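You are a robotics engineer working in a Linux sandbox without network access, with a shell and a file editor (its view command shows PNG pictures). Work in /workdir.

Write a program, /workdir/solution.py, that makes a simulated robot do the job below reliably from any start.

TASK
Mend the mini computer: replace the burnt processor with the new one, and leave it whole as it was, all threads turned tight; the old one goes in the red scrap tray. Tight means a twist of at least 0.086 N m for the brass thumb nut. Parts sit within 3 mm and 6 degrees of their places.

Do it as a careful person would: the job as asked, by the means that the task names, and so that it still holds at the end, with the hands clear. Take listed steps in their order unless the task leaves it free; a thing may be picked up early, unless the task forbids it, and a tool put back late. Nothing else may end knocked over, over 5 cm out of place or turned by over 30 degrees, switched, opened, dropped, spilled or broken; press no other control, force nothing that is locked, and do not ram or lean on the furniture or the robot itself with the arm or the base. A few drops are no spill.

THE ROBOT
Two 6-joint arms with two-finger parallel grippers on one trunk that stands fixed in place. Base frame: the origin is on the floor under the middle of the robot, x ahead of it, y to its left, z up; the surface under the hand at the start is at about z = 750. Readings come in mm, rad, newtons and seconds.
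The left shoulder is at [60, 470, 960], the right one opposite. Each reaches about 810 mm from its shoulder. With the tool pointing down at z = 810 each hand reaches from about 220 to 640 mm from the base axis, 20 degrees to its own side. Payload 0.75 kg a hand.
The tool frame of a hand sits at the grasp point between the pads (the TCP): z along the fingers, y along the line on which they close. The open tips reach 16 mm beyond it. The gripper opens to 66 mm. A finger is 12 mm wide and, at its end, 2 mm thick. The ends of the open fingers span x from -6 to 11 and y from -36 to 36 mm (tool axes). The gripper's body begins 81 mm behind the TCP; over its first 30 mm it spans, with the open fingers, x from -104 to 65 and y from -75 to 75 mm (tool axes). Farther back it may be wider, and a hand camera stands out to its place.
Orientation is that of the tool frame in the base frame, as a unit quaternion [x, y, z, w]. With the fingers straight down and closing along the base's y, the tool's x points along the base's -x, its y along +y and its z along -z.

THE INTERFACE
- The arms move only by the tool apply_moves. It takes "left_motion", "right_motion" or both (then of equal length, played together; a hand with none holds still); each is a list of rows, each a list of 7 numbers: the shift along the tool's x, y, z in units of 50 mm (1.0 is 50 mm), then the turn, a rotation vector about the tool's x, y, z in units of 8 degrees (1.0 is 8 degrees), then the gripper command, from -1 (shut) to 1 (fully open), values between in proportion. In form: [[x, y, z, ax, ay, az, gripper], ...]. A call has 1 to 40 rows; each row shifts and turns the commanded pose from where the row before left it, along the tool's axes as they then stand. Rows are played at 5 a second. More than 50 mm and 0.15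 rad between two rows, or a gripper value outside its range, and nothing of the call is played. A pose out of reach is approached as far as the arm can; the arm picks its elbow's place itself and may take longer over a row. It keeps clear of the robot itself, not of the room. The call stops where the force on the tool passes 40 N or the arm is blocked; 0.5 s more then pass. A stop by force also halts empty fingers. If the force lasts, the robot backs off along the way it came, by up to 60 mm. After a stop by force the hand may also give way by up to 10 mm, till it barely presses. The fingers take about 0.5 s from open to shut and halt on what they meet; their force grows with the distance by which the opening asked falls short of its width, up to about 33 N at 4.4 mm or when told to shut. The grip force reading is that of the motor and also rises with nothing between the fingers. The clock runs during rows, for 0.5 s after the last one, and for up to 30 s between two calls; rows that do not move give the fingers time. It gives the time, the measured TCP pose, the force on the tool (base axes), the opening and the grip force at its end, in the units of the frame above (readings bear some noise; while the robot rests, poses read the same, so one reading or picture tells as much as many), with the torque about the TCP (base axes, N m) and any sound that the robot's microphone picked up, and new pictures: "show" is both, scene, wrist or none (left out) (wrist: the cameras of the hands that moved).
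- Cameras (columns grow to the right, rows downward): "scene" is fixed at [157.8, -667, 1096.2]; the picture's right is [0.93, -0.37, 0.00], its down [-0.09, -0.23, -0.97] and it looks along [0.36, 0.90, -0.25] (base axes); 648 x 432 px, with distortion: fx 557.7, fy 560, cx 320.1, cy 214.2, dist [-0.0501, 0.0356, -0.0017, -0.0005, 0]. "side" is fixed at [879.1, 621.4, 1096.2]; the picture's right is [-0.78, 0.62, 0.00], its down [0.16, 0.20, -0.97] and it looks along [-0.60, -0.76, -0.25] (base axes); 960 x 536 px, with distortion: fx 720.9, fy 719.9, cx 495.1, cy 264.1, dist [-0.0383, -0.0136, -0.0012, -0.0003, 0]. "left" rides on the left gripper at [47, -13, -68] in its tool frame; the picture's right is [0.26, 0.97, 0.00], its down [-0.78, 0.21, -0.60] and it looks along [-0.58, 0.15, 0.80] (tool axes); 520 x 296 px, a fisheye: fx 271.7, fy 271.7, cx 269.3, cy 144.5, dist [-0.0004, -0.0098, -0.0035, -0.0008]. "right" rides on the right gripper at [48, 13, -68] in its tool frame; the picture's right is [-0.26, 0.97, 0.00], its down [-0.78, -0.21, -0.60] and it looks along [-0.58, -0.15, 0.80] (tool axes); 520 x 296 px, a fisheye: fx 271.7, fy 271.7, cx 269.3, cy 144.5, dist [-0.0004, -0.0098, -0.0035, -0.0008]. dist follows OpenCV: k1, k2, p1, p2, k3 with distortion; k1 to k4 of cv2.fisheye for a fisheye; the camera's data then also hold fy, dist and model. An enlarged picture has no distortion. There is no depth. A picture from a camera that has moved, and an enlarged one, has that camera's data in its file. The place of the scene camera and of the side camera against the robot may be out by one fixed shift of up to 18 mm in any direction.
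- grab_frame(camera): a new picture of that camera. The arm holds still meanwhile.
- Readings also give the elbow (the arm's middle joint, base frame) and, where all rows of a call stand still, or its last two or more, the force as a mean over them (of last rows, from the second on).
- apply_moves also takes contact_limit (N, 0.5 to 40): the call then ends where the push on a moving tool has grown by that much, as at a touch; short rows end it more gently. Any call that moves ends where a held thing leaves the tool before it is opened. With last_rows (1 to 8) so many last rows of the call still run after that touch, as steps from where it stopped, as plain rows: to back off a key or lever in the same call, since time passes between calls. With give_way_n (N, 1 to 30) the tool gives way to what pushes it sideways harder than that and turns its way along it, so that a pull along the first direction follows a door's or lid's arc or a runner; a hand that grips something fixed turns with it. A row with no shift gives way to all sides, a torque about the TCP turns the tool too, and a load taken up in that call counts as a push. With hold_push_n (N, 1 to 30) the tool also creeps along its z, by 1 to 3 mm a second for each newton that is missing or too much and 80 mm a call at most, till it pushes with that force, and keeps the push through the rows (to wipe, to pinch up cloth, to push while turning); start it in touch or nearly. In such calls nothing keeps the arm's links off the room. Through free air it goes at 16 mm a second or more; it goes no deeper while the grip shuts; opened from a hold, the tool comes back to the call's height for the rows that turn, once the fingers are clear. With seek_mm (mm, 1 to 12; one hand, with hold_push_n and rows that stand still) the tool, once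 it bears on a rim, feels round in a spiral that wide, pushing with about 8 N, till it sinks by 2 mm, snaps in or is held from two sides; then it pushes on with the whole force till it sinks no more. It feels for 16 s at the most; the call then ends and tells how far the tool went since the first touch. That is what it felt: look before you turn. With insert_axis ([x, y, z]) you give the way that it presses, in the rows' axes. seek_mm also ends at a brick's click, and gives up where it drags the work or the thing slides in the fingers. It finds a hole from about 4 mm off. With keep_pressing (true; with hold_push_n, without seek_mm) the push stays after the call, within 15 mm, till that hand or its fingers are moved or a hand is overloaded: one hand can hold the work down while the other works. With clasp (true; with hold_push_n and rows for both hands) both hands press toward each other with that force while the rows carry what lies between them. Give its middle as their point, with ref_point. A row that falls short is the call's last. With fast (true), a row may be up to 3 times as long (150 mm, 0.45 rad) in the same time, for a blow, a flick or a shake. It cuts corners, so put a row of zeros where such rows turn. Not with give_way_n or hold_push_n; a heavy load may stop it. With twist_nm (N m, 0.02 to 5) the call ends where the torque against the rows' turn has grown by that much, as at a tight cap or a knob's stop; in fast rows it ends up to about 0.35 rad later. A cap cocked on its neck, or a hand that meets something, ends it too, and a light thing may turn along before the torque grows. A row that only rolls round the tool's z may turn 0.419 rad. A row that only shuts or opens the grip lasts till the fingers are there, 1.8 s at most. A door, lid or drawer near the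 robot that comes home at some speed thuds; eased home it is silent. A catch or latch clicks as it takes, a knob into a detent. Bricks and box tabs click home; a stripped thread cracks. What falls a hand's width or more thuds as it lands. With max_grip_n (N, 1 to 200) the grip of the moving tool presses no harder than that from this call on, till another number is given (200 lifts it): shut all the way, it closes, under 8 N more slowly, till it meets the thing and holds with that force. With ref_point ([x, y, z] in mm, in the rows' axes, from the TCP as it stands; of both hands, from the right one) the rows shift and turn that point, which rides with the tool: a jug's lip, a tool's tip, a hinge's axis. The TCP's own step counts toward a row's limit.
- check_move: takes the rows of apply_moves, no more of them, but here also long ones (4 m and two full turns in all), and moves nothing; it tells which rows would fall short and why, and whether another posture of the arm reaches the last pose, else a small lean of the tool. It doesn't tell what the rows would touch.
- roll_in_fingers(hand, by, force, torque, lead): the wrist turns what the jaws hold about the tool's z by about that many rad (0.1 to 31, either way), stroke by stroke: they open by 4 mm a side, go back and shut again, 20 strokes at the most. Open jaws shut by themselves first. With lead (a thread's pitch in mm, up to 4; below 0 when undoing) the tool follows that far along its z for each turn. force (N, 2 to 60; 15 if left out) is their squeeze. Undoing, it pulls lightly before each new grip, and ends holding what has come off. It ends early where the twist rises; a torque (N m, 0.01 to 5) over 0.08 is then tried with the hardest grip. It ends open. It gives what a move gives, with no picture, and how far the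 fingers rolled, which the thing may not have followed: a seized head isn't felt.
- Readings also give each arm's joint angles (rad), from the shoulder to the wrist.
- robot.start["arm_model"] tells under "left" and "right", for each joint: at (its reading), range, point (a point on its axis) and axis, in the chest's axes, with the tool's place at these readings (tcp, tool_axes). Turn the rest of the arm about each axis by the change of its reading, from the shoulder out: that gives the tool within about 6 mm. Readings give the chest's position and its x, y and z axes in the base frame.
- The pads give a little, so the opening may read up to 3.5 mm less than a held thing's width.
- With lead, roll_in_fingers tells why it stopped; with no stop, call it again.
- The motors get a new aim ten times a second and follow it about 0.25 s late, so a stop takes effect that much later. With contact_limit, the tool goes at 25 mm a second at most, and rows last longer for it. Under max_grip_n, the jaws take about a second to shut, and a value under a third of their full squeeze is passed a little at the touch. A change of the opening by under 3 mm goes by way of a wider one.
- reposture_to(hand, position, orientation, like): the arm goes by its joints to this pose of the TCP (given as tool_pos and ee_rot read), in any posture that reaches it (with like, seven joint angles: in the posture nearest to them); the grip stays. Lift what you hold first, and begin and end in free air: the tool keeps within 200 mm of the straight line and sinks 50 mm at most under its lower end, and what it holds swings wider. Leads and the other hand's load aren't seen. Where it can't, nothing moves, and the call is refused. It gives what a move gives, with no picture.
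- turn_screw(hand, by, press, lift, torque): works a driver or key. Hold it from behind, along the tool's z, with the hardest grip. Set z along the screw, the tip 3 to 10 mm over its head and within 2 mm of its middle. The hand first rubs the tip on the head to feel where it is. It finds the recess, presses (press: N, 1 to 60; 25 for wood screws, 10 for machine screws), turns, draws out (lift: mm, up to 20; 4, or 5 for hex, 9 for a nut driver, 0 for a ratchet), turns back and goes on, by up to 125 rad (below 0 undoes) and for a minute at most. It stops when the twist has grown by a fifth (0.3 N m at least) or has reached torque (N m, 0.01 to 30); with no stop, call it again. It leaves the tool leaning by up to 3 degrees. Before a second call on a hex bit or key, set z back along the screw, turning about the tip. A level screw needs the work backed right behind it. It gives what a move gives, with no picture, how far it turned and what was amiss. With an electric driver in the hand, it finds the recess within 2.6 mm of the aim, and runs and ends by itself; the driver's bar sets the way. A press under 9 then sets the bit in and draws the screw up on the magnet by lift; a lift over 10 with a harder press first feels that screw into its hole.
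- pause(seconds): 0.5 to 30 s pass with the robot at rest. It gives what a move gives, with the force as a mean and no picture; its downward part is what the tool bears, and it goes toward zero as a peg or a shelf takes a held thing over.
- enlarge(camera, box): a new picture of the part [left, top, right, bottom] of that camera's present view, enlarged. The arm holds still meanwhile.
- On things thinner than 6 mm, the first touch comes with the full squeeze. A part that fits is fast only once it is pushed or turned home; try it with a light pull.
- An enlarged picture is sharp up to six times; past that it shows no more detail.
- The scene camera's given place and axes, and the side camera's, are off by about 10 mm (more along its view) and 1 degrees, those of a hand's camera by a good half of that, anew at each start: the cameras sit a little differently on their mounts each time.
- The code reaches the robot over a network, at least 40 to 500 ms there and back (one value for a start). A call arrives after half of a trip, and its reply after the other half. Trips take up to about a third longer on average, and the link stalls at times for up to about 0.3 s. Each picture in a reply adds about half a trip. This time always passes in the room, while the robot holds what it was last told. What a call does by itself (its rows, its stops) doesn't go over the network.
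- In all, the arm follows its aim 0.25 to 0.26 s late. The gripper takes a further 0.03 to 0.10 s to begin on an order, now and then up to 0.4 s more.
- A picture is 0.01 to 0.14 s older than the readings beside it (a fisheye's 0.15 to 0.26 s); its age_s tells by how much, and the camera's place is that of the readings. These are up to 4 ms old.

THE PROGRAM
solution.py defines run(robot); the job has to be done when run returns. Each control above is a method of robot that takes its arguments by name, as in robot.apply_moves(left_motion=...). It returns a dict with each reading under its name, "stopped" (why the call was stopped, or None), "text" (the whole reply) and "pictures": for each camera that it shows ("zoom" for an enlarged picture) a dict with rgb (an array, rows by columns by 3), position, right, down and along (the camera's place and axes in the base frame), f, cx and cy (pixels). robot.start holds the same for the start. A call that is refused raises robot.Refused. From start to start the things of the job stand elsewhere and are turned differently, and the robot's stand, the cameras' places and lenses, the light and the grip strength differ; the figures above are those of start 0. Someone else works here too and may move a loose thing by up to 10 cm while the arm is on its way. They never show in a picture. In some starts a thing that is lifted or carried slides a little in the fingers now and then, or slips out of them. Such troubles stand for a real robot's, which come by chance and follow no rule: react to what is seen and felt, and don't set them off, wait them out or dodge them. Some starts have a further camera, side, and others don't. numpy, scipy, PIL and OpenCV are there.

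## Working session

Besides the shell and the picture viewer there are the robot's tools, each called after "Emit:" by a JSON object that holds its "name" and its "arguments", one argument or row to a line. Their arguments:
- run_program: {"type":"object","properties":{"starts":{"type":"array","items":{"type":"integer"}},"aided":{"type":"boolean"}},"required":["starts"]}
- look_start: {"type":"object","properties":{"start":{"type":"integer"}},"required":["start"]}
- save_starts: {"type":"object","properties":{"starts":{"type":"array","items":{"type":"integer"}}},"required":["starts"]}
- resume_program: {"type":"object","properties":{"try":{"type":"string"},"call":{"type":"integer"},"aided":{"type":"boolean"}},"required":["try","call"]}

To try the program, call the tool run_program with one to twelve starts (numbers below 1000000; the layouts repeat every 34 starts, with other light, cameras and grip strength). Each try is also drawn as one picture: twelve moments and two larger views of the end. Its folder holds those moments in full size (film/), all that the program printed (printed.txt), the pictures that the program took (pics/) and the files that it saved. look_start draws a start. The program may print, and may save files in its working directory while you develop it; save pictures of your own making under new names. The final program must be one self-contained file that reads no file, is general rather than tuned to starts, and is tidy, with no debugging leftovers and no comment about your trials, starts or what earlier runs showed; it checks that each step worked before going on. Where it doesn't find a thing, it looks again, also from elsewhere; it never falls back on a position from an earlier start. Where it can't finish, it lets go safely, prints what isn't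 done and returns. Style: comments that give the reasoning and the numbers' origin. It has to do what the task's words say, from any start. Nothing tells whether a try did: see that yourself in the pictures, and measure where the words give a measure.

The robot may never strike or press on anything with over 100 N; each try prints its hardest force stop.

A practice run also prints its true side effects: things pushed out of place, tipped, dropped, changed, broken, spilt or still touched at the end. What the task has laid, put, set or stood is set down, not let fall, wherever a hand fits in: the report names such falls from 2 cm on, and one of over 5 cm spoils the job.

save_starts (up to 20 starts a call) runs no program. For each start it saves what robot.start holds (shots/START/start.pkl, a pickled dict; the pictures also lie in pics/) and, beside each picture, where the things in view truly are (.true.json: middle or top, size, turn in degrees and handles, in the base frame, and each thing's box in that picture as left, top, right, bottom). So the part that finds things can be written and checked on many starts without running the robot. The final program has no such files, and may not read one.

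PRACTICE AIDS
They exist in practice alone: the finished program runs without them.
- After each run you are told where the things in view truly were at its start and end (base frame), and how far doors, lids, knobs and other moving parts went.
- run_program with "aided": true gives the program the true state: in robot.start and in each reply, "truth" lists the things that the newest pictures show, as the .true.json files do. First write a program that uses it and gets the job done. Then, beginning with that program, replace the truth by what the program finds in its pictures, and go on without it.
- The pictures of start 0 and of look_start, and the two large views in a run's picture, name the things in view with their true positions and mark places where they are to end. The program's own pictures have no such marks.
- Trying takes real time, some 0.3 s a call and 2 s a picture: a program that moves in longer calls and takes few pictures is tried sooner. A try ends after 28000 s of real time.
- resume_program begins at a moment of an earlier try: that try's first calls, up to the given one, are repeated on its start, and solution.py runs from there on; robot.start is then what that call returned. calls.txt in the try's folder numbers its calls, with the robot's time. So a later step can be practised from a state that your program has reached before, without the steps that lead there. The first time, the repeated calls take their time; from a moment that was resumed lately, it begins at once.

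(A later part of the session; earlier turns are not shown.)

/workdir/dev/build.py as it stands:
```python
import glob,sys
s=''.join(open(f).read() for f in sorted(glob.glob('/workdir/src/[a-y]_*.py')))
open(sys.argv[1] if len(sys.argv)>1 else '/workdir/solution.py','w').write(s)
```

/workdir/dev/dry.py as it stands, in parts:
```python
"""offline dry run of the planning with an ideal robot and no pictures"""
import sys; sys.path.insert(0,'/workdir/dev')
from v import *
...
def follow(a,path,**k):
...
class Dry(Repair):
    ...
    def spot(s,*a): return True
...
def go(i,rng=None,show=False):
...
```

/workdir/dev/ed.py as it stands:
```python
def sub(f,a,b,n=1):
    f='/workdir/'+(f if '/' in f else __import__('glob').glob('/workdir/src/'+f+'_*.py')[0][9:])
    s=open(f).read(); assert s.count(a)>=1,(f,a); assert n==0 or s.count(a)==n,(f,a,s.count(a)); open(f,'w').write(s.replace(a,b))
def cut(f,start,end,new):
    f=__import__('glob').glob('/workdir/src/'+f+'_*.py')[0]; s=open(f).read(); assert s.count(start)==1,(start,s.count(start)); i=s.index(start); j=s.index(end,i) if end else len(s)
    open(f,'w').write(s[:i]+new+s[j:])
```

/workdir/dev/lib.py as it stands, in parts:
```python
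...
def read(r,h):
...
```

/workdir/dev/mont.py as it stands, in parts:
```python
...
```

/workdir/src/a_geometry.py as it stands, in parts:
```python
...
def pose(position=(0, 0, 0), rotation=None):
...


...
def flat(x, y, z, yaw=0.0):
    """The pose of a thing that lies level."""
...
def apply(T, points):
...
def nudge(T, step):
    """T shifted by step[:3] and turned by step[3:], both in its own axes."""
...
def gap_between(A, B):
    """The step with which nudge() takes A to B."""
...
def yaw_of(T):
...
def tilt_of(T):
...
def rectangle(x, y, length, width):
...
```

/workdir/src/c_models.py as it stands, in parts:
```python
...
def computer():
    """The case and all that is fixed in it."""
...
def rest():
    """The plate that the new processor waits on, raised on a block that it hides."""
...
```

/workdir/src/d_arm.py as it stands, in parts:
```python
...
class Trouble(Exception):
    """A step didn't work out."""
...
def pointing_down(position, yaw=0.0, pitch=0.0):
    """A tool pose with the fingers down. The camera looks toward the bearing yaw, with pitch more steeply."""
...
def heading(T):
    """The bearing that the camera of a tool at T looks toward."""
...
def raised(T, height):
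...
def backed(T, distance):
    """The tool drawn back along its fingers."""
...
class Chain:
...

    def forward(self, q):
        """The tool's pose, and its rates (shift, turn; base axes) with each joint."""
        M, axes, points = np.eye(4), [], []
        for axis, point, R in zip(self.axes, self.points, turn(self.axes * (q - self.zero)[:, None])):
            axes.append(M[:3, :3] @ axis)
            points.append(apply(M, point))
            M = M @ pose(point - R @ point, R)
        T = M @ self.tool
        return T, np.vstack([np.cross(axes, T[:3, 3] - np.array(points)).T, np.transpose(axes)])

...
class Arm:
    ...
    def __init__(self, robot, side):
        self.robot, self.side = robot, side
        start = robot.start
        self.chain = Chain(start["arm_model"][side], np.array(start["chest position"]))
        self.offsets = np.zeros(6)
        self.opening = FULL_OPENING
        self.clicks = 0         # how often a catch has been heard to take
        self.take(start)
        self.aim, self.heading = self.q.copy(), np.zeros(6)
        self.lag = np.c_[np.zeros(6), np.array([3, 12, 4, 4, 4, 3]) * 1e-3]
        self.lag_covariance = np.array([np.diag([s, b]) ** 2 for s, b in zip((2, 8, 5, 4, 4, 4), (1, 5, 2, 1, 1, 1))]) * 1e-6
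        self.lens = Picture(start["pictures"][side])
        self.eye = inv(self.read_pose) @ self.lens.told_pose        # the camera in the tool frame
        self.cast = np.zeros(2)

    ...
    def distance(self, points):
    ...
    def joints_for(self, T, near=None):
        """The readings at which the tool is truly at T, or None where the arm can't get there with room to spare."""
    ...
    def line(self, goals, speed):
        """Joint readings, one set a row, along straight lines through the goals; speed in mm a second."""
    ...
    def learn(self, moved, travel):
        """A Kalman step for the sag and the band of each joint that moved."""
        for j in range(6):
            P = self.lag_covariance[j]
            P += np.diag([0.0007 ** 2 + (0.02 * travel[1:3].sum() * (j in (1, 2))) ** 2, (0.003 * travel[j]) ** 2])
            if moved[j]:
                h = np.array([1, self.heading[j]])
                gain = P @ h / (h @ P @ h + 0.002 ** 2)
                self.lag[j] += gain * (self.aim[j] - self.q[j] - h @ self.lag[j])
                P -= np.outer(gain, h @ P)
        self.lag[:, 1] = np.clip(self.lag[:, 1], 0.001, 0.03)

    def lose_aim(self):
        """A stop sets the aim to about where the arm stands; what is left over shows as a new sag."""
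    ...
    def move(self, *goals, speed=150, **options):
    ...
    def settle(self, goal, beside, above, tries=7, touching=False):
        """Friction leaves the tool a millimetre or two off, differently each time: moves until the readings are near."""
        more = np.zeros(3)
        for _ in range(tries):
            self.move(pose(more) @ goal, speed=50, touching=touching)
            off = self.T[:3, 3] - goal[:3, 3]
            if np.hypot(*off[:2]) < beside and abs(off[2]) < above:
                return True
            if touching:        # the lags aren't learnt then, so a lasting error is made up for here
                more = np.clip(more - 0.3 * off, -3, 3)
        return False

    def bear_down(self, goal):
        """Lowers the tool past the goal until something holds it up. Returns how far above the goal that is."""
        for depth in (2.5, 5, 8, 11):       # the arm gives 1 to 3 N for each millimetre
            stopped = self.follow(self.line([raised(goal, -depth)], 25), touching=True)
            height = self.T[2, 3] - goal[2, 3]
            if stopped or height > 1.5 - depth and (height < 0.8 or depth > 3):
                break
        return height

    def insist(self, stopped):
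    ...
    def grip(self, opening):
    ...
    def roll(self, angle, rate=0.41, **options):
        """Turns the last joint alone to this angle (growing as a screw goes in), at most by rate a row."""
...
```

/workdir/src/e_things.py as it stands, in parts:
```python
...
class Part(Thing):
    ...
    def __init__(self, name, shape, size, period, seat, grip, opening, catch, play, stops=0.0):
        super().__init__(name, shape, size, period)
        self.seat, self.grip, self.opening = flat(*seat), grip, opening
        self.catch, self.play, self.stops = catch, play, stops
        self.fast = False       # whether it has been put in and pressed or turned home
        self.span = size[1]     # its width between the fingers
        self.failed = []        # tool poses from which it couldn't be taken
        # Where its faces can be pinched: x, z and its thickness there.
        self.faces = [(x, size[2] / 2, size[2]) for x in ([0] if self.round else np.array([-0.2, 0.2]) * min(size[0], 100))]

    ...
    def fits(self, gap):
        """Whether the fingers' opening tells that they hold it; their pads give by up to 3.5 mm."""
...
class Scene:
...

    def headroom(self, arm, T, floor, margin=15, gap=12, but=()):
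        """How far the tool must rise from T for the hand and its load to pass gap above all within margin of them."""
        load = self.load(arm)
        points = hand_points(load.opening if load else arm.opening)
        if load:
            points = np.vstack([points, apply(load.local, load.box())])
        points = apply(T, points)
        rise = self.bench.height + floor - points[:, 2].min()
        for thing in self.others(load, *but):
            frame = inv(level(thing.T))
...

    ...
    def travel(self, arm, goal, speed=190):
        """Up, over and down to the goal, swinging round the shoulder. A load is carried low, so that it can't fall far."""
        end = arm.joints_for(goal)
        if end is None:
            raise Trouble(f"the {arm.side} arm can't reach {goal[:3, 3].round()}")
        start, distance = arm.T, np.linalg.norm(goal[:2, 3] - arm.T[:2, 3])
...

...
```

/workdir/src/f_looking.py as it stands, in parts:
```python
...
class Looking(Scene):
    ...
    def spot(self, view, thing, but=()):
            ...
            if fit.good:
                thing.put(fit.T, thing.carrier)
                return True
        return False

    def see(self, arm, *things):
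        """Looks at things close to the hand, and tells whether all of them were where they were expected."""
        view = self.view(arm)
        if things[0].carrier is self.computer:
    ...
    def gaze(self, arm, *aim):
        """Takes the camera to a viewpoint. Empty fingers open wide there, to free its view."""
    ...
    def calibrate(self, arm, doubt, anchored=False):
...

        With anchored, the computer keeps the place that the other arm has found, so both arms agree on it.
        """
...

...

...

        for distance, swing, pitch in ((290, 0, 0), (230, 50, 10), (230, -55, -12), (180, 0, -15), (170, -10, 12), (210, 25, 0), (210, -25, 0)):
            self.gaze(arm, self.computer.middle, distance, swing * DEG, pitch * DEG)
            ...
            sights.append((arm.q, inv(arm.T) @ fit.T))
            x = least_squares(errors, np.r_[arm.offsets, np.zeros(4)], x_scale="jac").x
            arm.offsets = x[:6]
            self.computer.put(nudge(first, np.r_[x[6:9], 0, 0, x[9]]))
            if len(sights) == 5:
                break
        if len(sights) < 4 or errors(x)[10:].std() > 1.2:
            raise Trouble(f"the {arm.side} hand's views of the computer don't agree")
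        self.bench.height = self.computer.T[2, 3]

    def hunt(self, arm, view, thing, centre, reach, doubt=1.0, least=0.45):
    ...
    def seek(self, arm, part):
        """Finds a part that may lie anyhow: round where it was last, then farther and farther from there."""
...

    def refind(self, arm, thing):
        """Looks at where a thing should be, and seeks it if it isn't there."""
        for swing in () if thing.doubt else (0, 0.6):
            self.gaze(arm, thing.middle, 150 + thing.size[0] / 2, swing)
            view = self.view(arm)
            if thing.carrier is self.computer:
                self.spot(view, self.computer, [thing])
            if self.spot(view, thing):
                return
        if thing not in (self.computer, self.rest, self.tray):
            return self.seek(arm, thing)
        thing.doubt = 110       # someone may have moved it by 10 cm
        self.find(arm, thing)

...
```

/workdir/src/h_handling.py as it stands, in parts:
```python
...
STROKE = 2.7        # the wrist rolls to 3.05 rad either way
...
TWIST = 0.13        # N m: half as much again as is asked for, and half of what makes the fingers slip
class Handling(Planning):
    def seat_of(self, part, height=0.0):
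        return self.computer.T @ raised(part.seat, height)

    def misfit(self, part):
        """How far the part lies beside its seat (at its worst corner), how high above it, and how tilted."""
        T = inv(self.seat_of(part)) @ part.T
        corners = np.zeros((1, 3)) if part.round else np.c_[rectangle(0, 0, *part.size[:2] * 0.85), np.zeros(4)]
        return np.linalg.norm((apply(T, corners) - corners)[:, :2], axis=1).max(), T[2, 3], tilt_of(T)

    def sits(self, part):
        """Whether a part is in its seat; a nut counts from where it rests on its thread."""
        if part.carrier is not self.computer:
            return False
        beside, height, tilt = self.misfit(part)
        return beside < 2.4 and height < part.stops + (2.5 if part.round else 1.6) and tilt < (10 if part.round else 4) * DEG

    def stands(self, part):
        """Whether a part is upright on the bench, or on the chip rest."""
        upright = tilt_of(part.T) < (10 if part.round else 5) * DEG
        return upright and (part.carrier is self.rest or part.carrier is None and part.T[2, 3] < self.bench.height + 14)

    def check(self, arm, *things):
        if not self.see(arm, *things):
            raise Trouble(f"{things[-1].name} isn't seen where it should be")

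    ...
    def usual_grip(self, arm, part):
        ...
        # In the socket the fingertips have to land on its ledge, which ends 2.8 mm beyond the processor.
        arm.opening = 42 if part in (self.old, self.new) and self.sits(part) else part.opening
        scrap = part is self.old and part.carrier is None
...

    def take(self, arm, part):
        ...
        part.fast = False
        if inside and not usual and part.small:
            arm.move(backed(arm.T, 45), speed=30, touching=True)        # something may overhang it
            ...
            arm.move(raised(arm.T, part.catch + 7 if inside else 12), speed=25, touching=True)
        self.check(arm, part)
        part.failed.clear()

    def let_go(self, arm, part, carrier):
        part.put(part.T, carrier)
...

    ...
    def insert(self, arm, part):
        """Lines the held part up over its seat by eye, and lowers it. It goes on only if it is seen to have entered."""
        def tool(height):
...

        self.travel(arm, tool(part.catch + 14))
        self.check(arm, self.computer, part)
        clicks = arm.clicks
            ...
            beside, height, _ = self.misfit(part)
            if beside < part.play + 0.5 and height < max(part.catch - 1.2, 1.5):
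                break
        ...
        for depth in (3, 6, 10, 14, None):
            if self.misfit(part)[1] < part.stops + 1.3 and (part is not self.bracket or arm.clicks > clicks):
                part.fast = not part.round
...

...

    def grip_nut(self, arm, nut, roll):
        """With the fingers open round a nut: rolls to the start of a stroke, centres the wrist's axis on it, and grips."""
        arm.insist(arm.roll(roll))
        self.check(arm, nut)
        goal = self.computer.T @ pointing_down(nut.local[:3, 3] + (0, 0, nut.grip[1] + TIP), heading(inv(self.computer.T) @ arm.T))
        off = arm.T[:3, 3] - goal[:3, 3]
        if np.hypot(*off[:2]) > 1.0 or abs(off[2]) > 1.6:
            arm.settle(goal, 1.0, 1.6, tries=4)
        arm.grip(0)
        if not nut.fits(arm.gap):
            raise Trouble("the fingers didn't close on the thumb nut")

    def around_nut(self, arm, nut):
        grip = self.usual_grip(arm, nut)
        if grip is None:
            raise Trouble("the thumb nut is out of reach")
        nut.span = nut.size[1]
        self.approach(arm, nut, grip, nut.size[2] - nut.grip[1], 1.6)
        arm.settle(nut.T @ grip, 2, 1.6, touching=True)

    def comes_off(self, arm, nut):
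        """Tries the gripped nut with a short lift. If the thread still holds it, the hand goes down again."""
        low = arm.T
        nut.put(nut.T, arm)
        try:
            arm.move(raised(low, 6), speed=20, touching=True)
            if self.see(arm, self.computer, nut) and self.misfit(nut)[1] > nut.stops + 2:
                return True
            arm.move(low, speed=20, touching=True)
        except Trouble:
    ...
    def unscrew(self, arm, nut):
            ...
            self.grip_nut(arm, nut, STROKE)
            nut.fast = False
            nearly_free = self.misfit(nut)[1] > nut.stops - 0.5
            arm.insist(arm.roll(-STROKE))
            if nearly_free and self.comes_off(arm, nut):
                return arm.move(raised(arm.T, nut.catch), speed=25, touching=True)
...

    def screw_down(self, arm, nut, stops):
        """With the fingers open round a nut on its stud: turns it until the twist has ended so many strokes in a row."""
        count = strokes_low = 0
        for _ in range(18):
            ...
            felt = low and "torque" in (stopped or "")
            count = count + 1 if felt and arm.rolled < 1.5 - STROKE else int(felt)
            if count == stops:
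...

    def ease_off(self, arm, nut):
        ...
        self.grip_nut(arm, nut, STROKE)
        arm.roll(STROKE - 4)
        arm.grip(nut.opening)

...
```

```bash
cd /workdir; cp -r src /tmp/src_033; cat > /tmp/e1.py <<'EOF'
import sys; sys.path.insert(0,'/workdir/dev')
from ed import *
# --- arm
sub('d','''    def forward(self, q):''','''    def displace(self, M):
        self.points, self.axes, self.tool = apply(M, self.points), self.axes @ M[:3, :3].T, M @ self.tool
        self.shoulder = self.points[1]

    def forward(self, q):''')
sub('d','''        self.aim, self.heading = self.q.copy(), np.zeros(6)
        self.lag = ''','''        self.aim, self.heading = self.q.copy(), np.zeros(6)
        self.adrift = False     # whether a stop has come since the lags were last learnt
        self.lag = ''')
sub('d','''        self.lag[:, 1] = np.clip(self.lag[:, 1], 0.001, 0.03)
''','''        self.lag[:, 1] = np.clip(self.lag[:, 1], 0.001, 0.03)
        self.adrift = False
''')
sub('d','''        self.aim, self.heading = self.q.copy(), np.zeros(6)
        self.lag_covariance[:, 0, 0]''','''        self.aim, self.heading, self.adrift = self.q.copy(), np.zeros(6), True
        self.lag_covariance[:, 0, 0]''')
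sub('d','''        more = np.zeros(3)
        for _ in range(tries):
            self.move(pose(more) @ goal, speed=50, touching=touching)
            off = self.T[:3, 3] - goal[:3, 3]
''','''        more = np.zeros(3)
        for _ in range(tries):
            lag = self.lag.copy()
            self.move(pose(more) @ goal, speed=50, touching=touching)
            off = self.T[:3, 3] - goal[:3, 3]
            if np.linalg.norm(off) > 13:        # more than friction accounts for, so nothing is learnt from it
                self.lag, self.adrift = lag, True
                raise Trouble(f"something is in the way of the {self.side} hand")
''')
cut('d','''        for depth in (2.5, 5, 8, 11):''','''        return height''','''        stiffness = (600 / self.distance(goal[:3, 3])) ** 2         # N/mm; the shoulder gives most
        for depth in (2.5, 5, 8, 11):
            stopped = self.follow(self.line([raised(goal, -depth)], 25), touching=True)
            height = self.T[2, 3] - goal[2, 3]
            push = height + depth
            if stopped or push * stiffness > 12 or push > 1.5 and (height < 0.8 or depth > 3):
                break
''')
# --- scene
cut('h','''    def seat_of(self''','''    def check(self''','')
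sub('e','''    def headroom(self''','''    def seat_of(self, part, height=0.0):
        return self.computer.T @ raised(part.seat, height)

    def misfit(self, part):
        """How far the part lies beside its seat (at its worst corner), how high above it, and how tilted."""
        T = inv(self.seat_of(part)) @ part.T
        points = np.array([(0, 0, part.size[2] / 2)]) if part.round else np.c_[rectangle(0, 0, *part.size[:2] * 0.85), np.zeros(4)]
        return np.linalg.norm((apply(T, points) - points)[:, :2], axis=1).max(), T[2, 3], tilt_of(T)

    def sits(self, part):
        """Whether a part is in its seat. A nut counts from where it rests on its thread; beside its stud it would be 7 mm off."""
        if part.carrier is not self.computer:
            return False
        beside, height, tilt = self.misfit(part)
        if part.round:
            return beside < 4.5 and height < part.stops + 2.5 and tilt < 45 * DEG
        return beside < 2.4 and height < 1.6 and tilt < 4 * DEG

    def stands(self, part):
        """Whether a part is upright on the bench, or on the chip rest."""
        upright = tilt_of(part.T) < (10 if part.round else 5) * DEG
        return upright and (part.carrier is self.rest or part.carrier is None and part.T[2, 3] < self.bench.height + 14)

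    def headroom(self''')
sub('e','''        end = arm.joints_for(goal)
        if end is None:
''','''        if arm.adrift:      # a stop may leave the aim a centimetre off: a short move in free air tells
            with contextlib.suppress(Trouble):
                arm.move(backed(arm.T, 12), speed=60)
        end = arm.joints_for(goal)
        if end is None:
''')
sub('e','''        self.failed = []  ''','''        self.strokes = 0        # how often a nut has been turned near the end of its thread
        self.failed = []  ''')
# --- looking
sub('f','''                thing.put(fit.T, thing.carrier)
                return True
        return False

    def see(''','''                thing.put(fit.T, thing.carrier)
                if thing in self.nuts and self.sits(thing):         # its stud holds it upright
                    thing.local = flat(*apply(thing.local, (0, 0, thing.size[2] / 2)) - (0, 0, thing.size[2] / 2))
                return True
        return False

    def see(''')
cut('f','''        With anchored, the computer keeps''','''        for distance, swing, pitch in ((290''','''        With anchored, the other arm has found the computer, but for its own waist's error, which no view tells.
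        This arm is then thought of as standing where the two agree.
        """
        def on_bench():
            return flat(*self.computer.T[:2, 3], self.bench.height, yaw_of(self.computer.T))

        start, first, sights = arm.offsets, on_bench(), []
        hold = np.array([2, 2, 1, DEG, 2 * DEG] if anchored else [100, 100, 2, 1, 1e-4])
        waist = pose((self.right if arm is self.left else self.left).chain.shoulder)

        def place(x):
            return waist @ flat(0, 0, 0, x[10]) @ inv(waist) @ nudge(first, np.r_[x[6:9], 0, 0, x[9]])

        def errors(x):
            misses = [gap_between(arm.chain.forward(q + x[:6])[0], place(x) @ inv(seen))
                      / np.repeat([1, 0.25 * DEG], 3) for q, seen in sights]       # what one view is good for
            return np.concatenate([(x[:6] - start) / (doubt * DEG), x[6:] / hold, *misses])

''')
sub('f','np.r_[arm.offsets, np.zeros(4)]','np.r_[arm.offsets, np.zeros(5)]')
sub('f','self.computer.put(nudge(first, np.r_[x[6:9], 0, 0, x[9]]))','self.computer.put(place(x))')
sub('f','errors(x)[10:]','errors(x)[11:]')
sub('f','''        self.bench.height = self.computer.T[2, 3]
''','''        if anchored:
            arm.chain.displace(first @ inv(self.computer.T))
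            self.computer.put(first)
        self.bench.height = self.computer.T[2, 3]
''')
cut('f','''    def refind(self''','''        thing.doubt = 110''','''    def refind(self, arm, thing):
        """Looks at where a thing should be, and seeks it if it isn't there. One view doesn't tell how a part lies askew."""
        stays_level = thing in (self.computer, self.rest, self.tray)
        for swing in () if thing.doubt else (0, 0.6):
            self.gaze(arm, thing.middle, 150 + thing.size[0] / 2, swing)
            view = self.view(arm)
            if thing.carrier is self.computer:
                self.spot(view, self.computer, [thing])
            if self.spot(view, thing) and (stays_level or self.sits(thing) or self.stands(thing)):
                return
        if not stays_level:
            return self.seek(arm, thing)
''')
# --- handling
sub('h','arm.opening = 42 if','arm.opening = 41.5 if')
cut('h','''        if inside and not usual and part.small:''','''        self.check(arm, part)
        part.failed''','''        if not inside:
            arm.move(raised(arm.T, 12), speed=25, touching=True)
        else:       # something may overhang a small part that has fallen in
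            self.draw_out(arm, part, backed(arm.T, 45) if part.small and not usual else raised(arm.T, part.catch + 7))
''')
sub('h','''    def let_go(self''','''    def draw_out(self, arm, part, goal):
        """A part that is caught in the computer would take it along, so it is left there."""
        low = arm.T
        stopped = arm.follow(arm.line([goal], 25), touching=True)
        if part.fits(arm.gap) and (stopped or goal[2, 3] - arm.T[2, 3] > 9):
            with contextlib.suppress(Trouble):
                arm.move(low, speed=25, touching=True)
            part.put(part.T, self.computer)
            raise Trouble(f"{part.name} is caught")
        arm.insist(stopped)

    def let_go(self''')
sub('h','''        self.travel(arm, tool(part.catch + 14))
''','''        def lowest():
            """Fingertips that stick out below the part land first; it drops that much when it is let go."""
            tips = apply(inv(part.local), [(TIP_X + x, 0, TIP) for x in (-5, 5)])
            return part.stops + np.clip(-tips[:, 2].min(), 0, 2.5)

        self.travel(arm, tool(part.catch + 14))
''')
sub('h','height < max(part.catch - 1.2, 1.5):','height < max(part.catch - 1.2, lowest() + 1.5):')
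sub('h','self.misfit(part)[1] < part.stops + 1.3 and','self.misfit(part)[1] < lowest() + 1.3 and')
cut('h','''    def grip_nut(self''','''    def around_nut(''','''    def grip_nut(self, arm, nut, roll):
        """With the fingers open round a nut: rolls to the start of a stroke, centres the wrist's axis on it, and grips.

        The pads lie to one side of that axis. A nut that is nearly tight goes toward their middle, or it would roll out.
        """
        arm.insist(arm.roll(roll))
        self.check(arm, nut)
        goal = self.computer.T @ pointing_down(nut.local[:3, 3] + (0, 0, nut.grip[1] + TIP), heading(inv(self.computer.T) @ arm.T))
        if self.misfit(nut)[1] < 1.8:
            goal = goal @ pose((-0.7 * TIP_X, 0, 0))
        off = arm.T[:3, 3] - goal[:3, 3]
        if np.hypot(*off[:2]) > 1.0 or abs(off[2]) > 1.6:
            arm.settle(goal, 1.0, 1.6, tries=4)
        arm.grip(0)
        if not nut.fits(arm.gap):
            raise Trouble("the fingers didn't close on the thumb nut")

    def turn_nut(self, arm, roll, **options):
        """Turns the gripped nut, and tells whether the twist ended that. Its facets change the opening by 1 mm."""
        gap = arm.gap
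        stopped = arm.roll(roll, **options)
        if arm.gap < gap - 1.8:
            raise Trouble("the thumb nut has rolled out of the fingers")
        if stopped and "torque" in stopped:
            return True
        arm.insist(stopped)
        return False

''')
sub('h','''            nut.fast = False
            nearly_free''','''            nut.fast, nut.strokes = False, 0
            nearly_free''')
sub('h','            arm.insist(arm.roll(-STROKE))\n','            self.turn_nut(arm, -STROKE)\n')
cut('h','''        count = strokes_low = 0''','''            count = count + 1''','''        count = 0
        for _ in range(18):
            self.grip_nut(arm, nut, -STROKE)
            low = self.misfit(nut)[1] < 2.6
            nut.strokes += low
            # The last 2.6 mm take five strokes: after seven, it is a weak grip that slips before the twist is there.
            felt = self.turn_nut(arm, STROKE, twist_nm=TWIST if nut.strokes <= 7 else 0.1) and low
            arm.grip(nut.opening)
''')
sub('h','''        arm.roll(STROKE - 4)
''','''        self.turn_nut(arm, STROKE - 4)
        nut.strokes = 3
''')
EOF
python /tmp/e1.py; sed -n '/def screw_down/,$p' src/h_handling.py; export OMP_NUM_THREADS=1 OPENBLAS_NUM_THREADS=1; time python dev/dry.py 0 0 5 10 17 21 30
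```

```text
    def screw_down(self, arm, nut, stops):
        """With the fingers open round a nut on its stud: turns it until the twist has ended so many strokes in a row."""
        count = 0
        for _ in range(18):
            self.grip_nut(arm, nut, -STROKE)
            low = self.misfit(nut)[1] < 2.6
            nut.strokes += low
            # The last 2.6 mm take five strokes: after seven, it is a weak grip that slips before the twist is there.
            felt = self.turn_nut(arm, STROKE, twist_nm=TWIST if nut.strokes <= 7 else 0.1) and low
            arm.grip(nut.opening)
            count = count + 1 if felt and arm.rolled < 1.5 - STROKE else int(felt)
            if count == stops:
                return
        raise Trouble("the thumb nut doesn't get tight")

    def ease_off(self, arm, nut):
        """The bar rocks on the heat sink, so a nut that is alone on it goes 4 rad too deep: this turns it back by that."""
        self.grip_nut(arm, nut, STROKE)
        self.turn_nut(arm, STROKE - 4)
        nut.strokes = 3
        arm.grip(nut.opening)

    def leave_nut(self, arm, nut):
        arm.move(raised(arm.T, 22), speed=50)
        self.check(arm, nut)
0 ok ['slide 79/0', 'studs 549', 'slide 84/0', 'over 613 512'] 11s
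5 ok ['studs 510', 'over 561 554'] 9s
10 ok ['studs 571', 'over 616 622'] 10s
17 ok ['slide 167/0', 'studs 548', 'slide 170/0', 'rest back 0', 'over 543 563'] 11s
21 ok ['studs 553', 'over 573 525'] 10s
30 ok ['slide 76/-17', 'studs 549', 'slide 76/18', 'over 613 512'] 10s
real	1m1.139s
user	1m0.643s
sys	0m0.332s
```

```bash
cd /workdir; cat > /tmp/e2.py <<'EOF'
import sys; sys.path.insert(0,'/workdir/dev')
from ed import *
sub('e','''        self.strokes = 0        # how often a nut has been turned near the end of its thread
''','''        self.escapes = 0        # how often it has rolled out of the fingers
''')
sub('h','nut.fast, nut.strokes = False, 0','nut.fast = False')
sub('h','        nut.strokes = 3\n','')
sub('h','def turn_nut(self, arm, roll','def turn_nut(self, arm, nut, roll')
sub('h','self.turn_nut(arm, -STROKE)','self.turn_nut(arm, nut, -STROKE)')
sub('h','self.turn_nut(arm, STROKE - 4)','self.turn_nut(arm, nut, STROKE - 4)')
sub('h','''            raise Trouble("the thumb nut has rolled''','''            nut.escapes += 1
            raise Trouble("the thumb nut has rolled''')
cut('h','''        count = 0
        for _ in range(18):''','''            arm.grip(nut.opening)
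            count''','''        count = strokes_low = 0
        for _ in range(18):
            self.grip_nut(arm, nut, -STROKE)
            low = self.misfit(nut)[1] < 2.6
            strokes_low += low
            # Six strokes are more than the last 2.6 mm take: by then it is a weak grip that slips before the twist is there.
            weak = strokes_low > 6 or nut.escapes > 2
            felt = self.turn_nut(arm, nut, STROKE, twist_nm=0.1 if weak else TWIST) and low
''')
EOF
python /tmp/e2.py; cat solution.py; cat dev/v.py | head -20; python -m pyflakes src/*.py 2>/dev/null | head -3; python dev/build.py /tmp/built.py; python -c "import ast;ast.parse(open('/tmp/built.py').read())"; df -h /workdir | tail -1; du -sh runs
```

```text
import sys; sys.path.insert(0,'/workdir/dev')
from x import *
def run(robot): drive(robot)
import sys,glob,pickle; sys.path.insert(0,'/workdir/dev')
for f in sorted(glob.glob('/workdir/src/[a-y]_*.py')): exec(compile(open(f).read(),f,'exec'),globals())
from mont import mont
def draw(pic,items,hid=(),scale=1,col=None):
    im=cv2.resize(pic.rgb,None,fx=scale,fy=scale,interpolation=cv2.INTER_CUBIC)
    cols=[(255,0,0),(0,255,255),(255,255,0),(255,0,255),(0,255,0),(255,128,0)]
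    for k,(sh,T) in enumerate(items):
        P,t,st=sh.edges(inv(T)[:3,3]); V=apply(T,P); ok=np.ones(len(P),bool)
        for s2,T2 in list(items)+list(hid): ok&=~s2.hides(inv(T2)[:3,3],apply(inv(T2),V))
        u=pic.project(V); ok&=pic.holds(u,0)
        for p in (u[ok]+.5)*scale-.5: cv2.circle(im,(int(p[0]*16+.5),int(p[1]*16+.5)),int(16*.6),col or cols[k%6],-1,cv2.LINE_AA,4)
    return im
def rect(pic,T,z,x,y,res,grid=10):
    X,Y=np.meshgrid(np.arange(x[0],x[1],res),np.arange(y[1],y[0],-res))
    u=pic.project(apply(T,np.stack([X,Y,0*X+z],-1))); im=pic.sample(u,pic.rgb); im[~pic.holds(u,0)]=0
    if grid:
        o=im.copy()
        for g in range(int(np.ceil(x[0]/grid))*grid,int(x[1]),grid):
            c=round((g-x[0])/res); cv2.line(o,(c,0),(c,o.shape[0]),(255,255,0),1); cv2.putText(im,str(g),(c+1,10),0,.35,(255,255,0)); cv2.putText(o,str(g),(c+1,10),0,.35,(255,255,0))
        for g in range(int(np.ceil(y[0]/grid))*grid,int(y[1]),grid):
/dev/vda        252G   12G   70G  15% /
11G	runs
```

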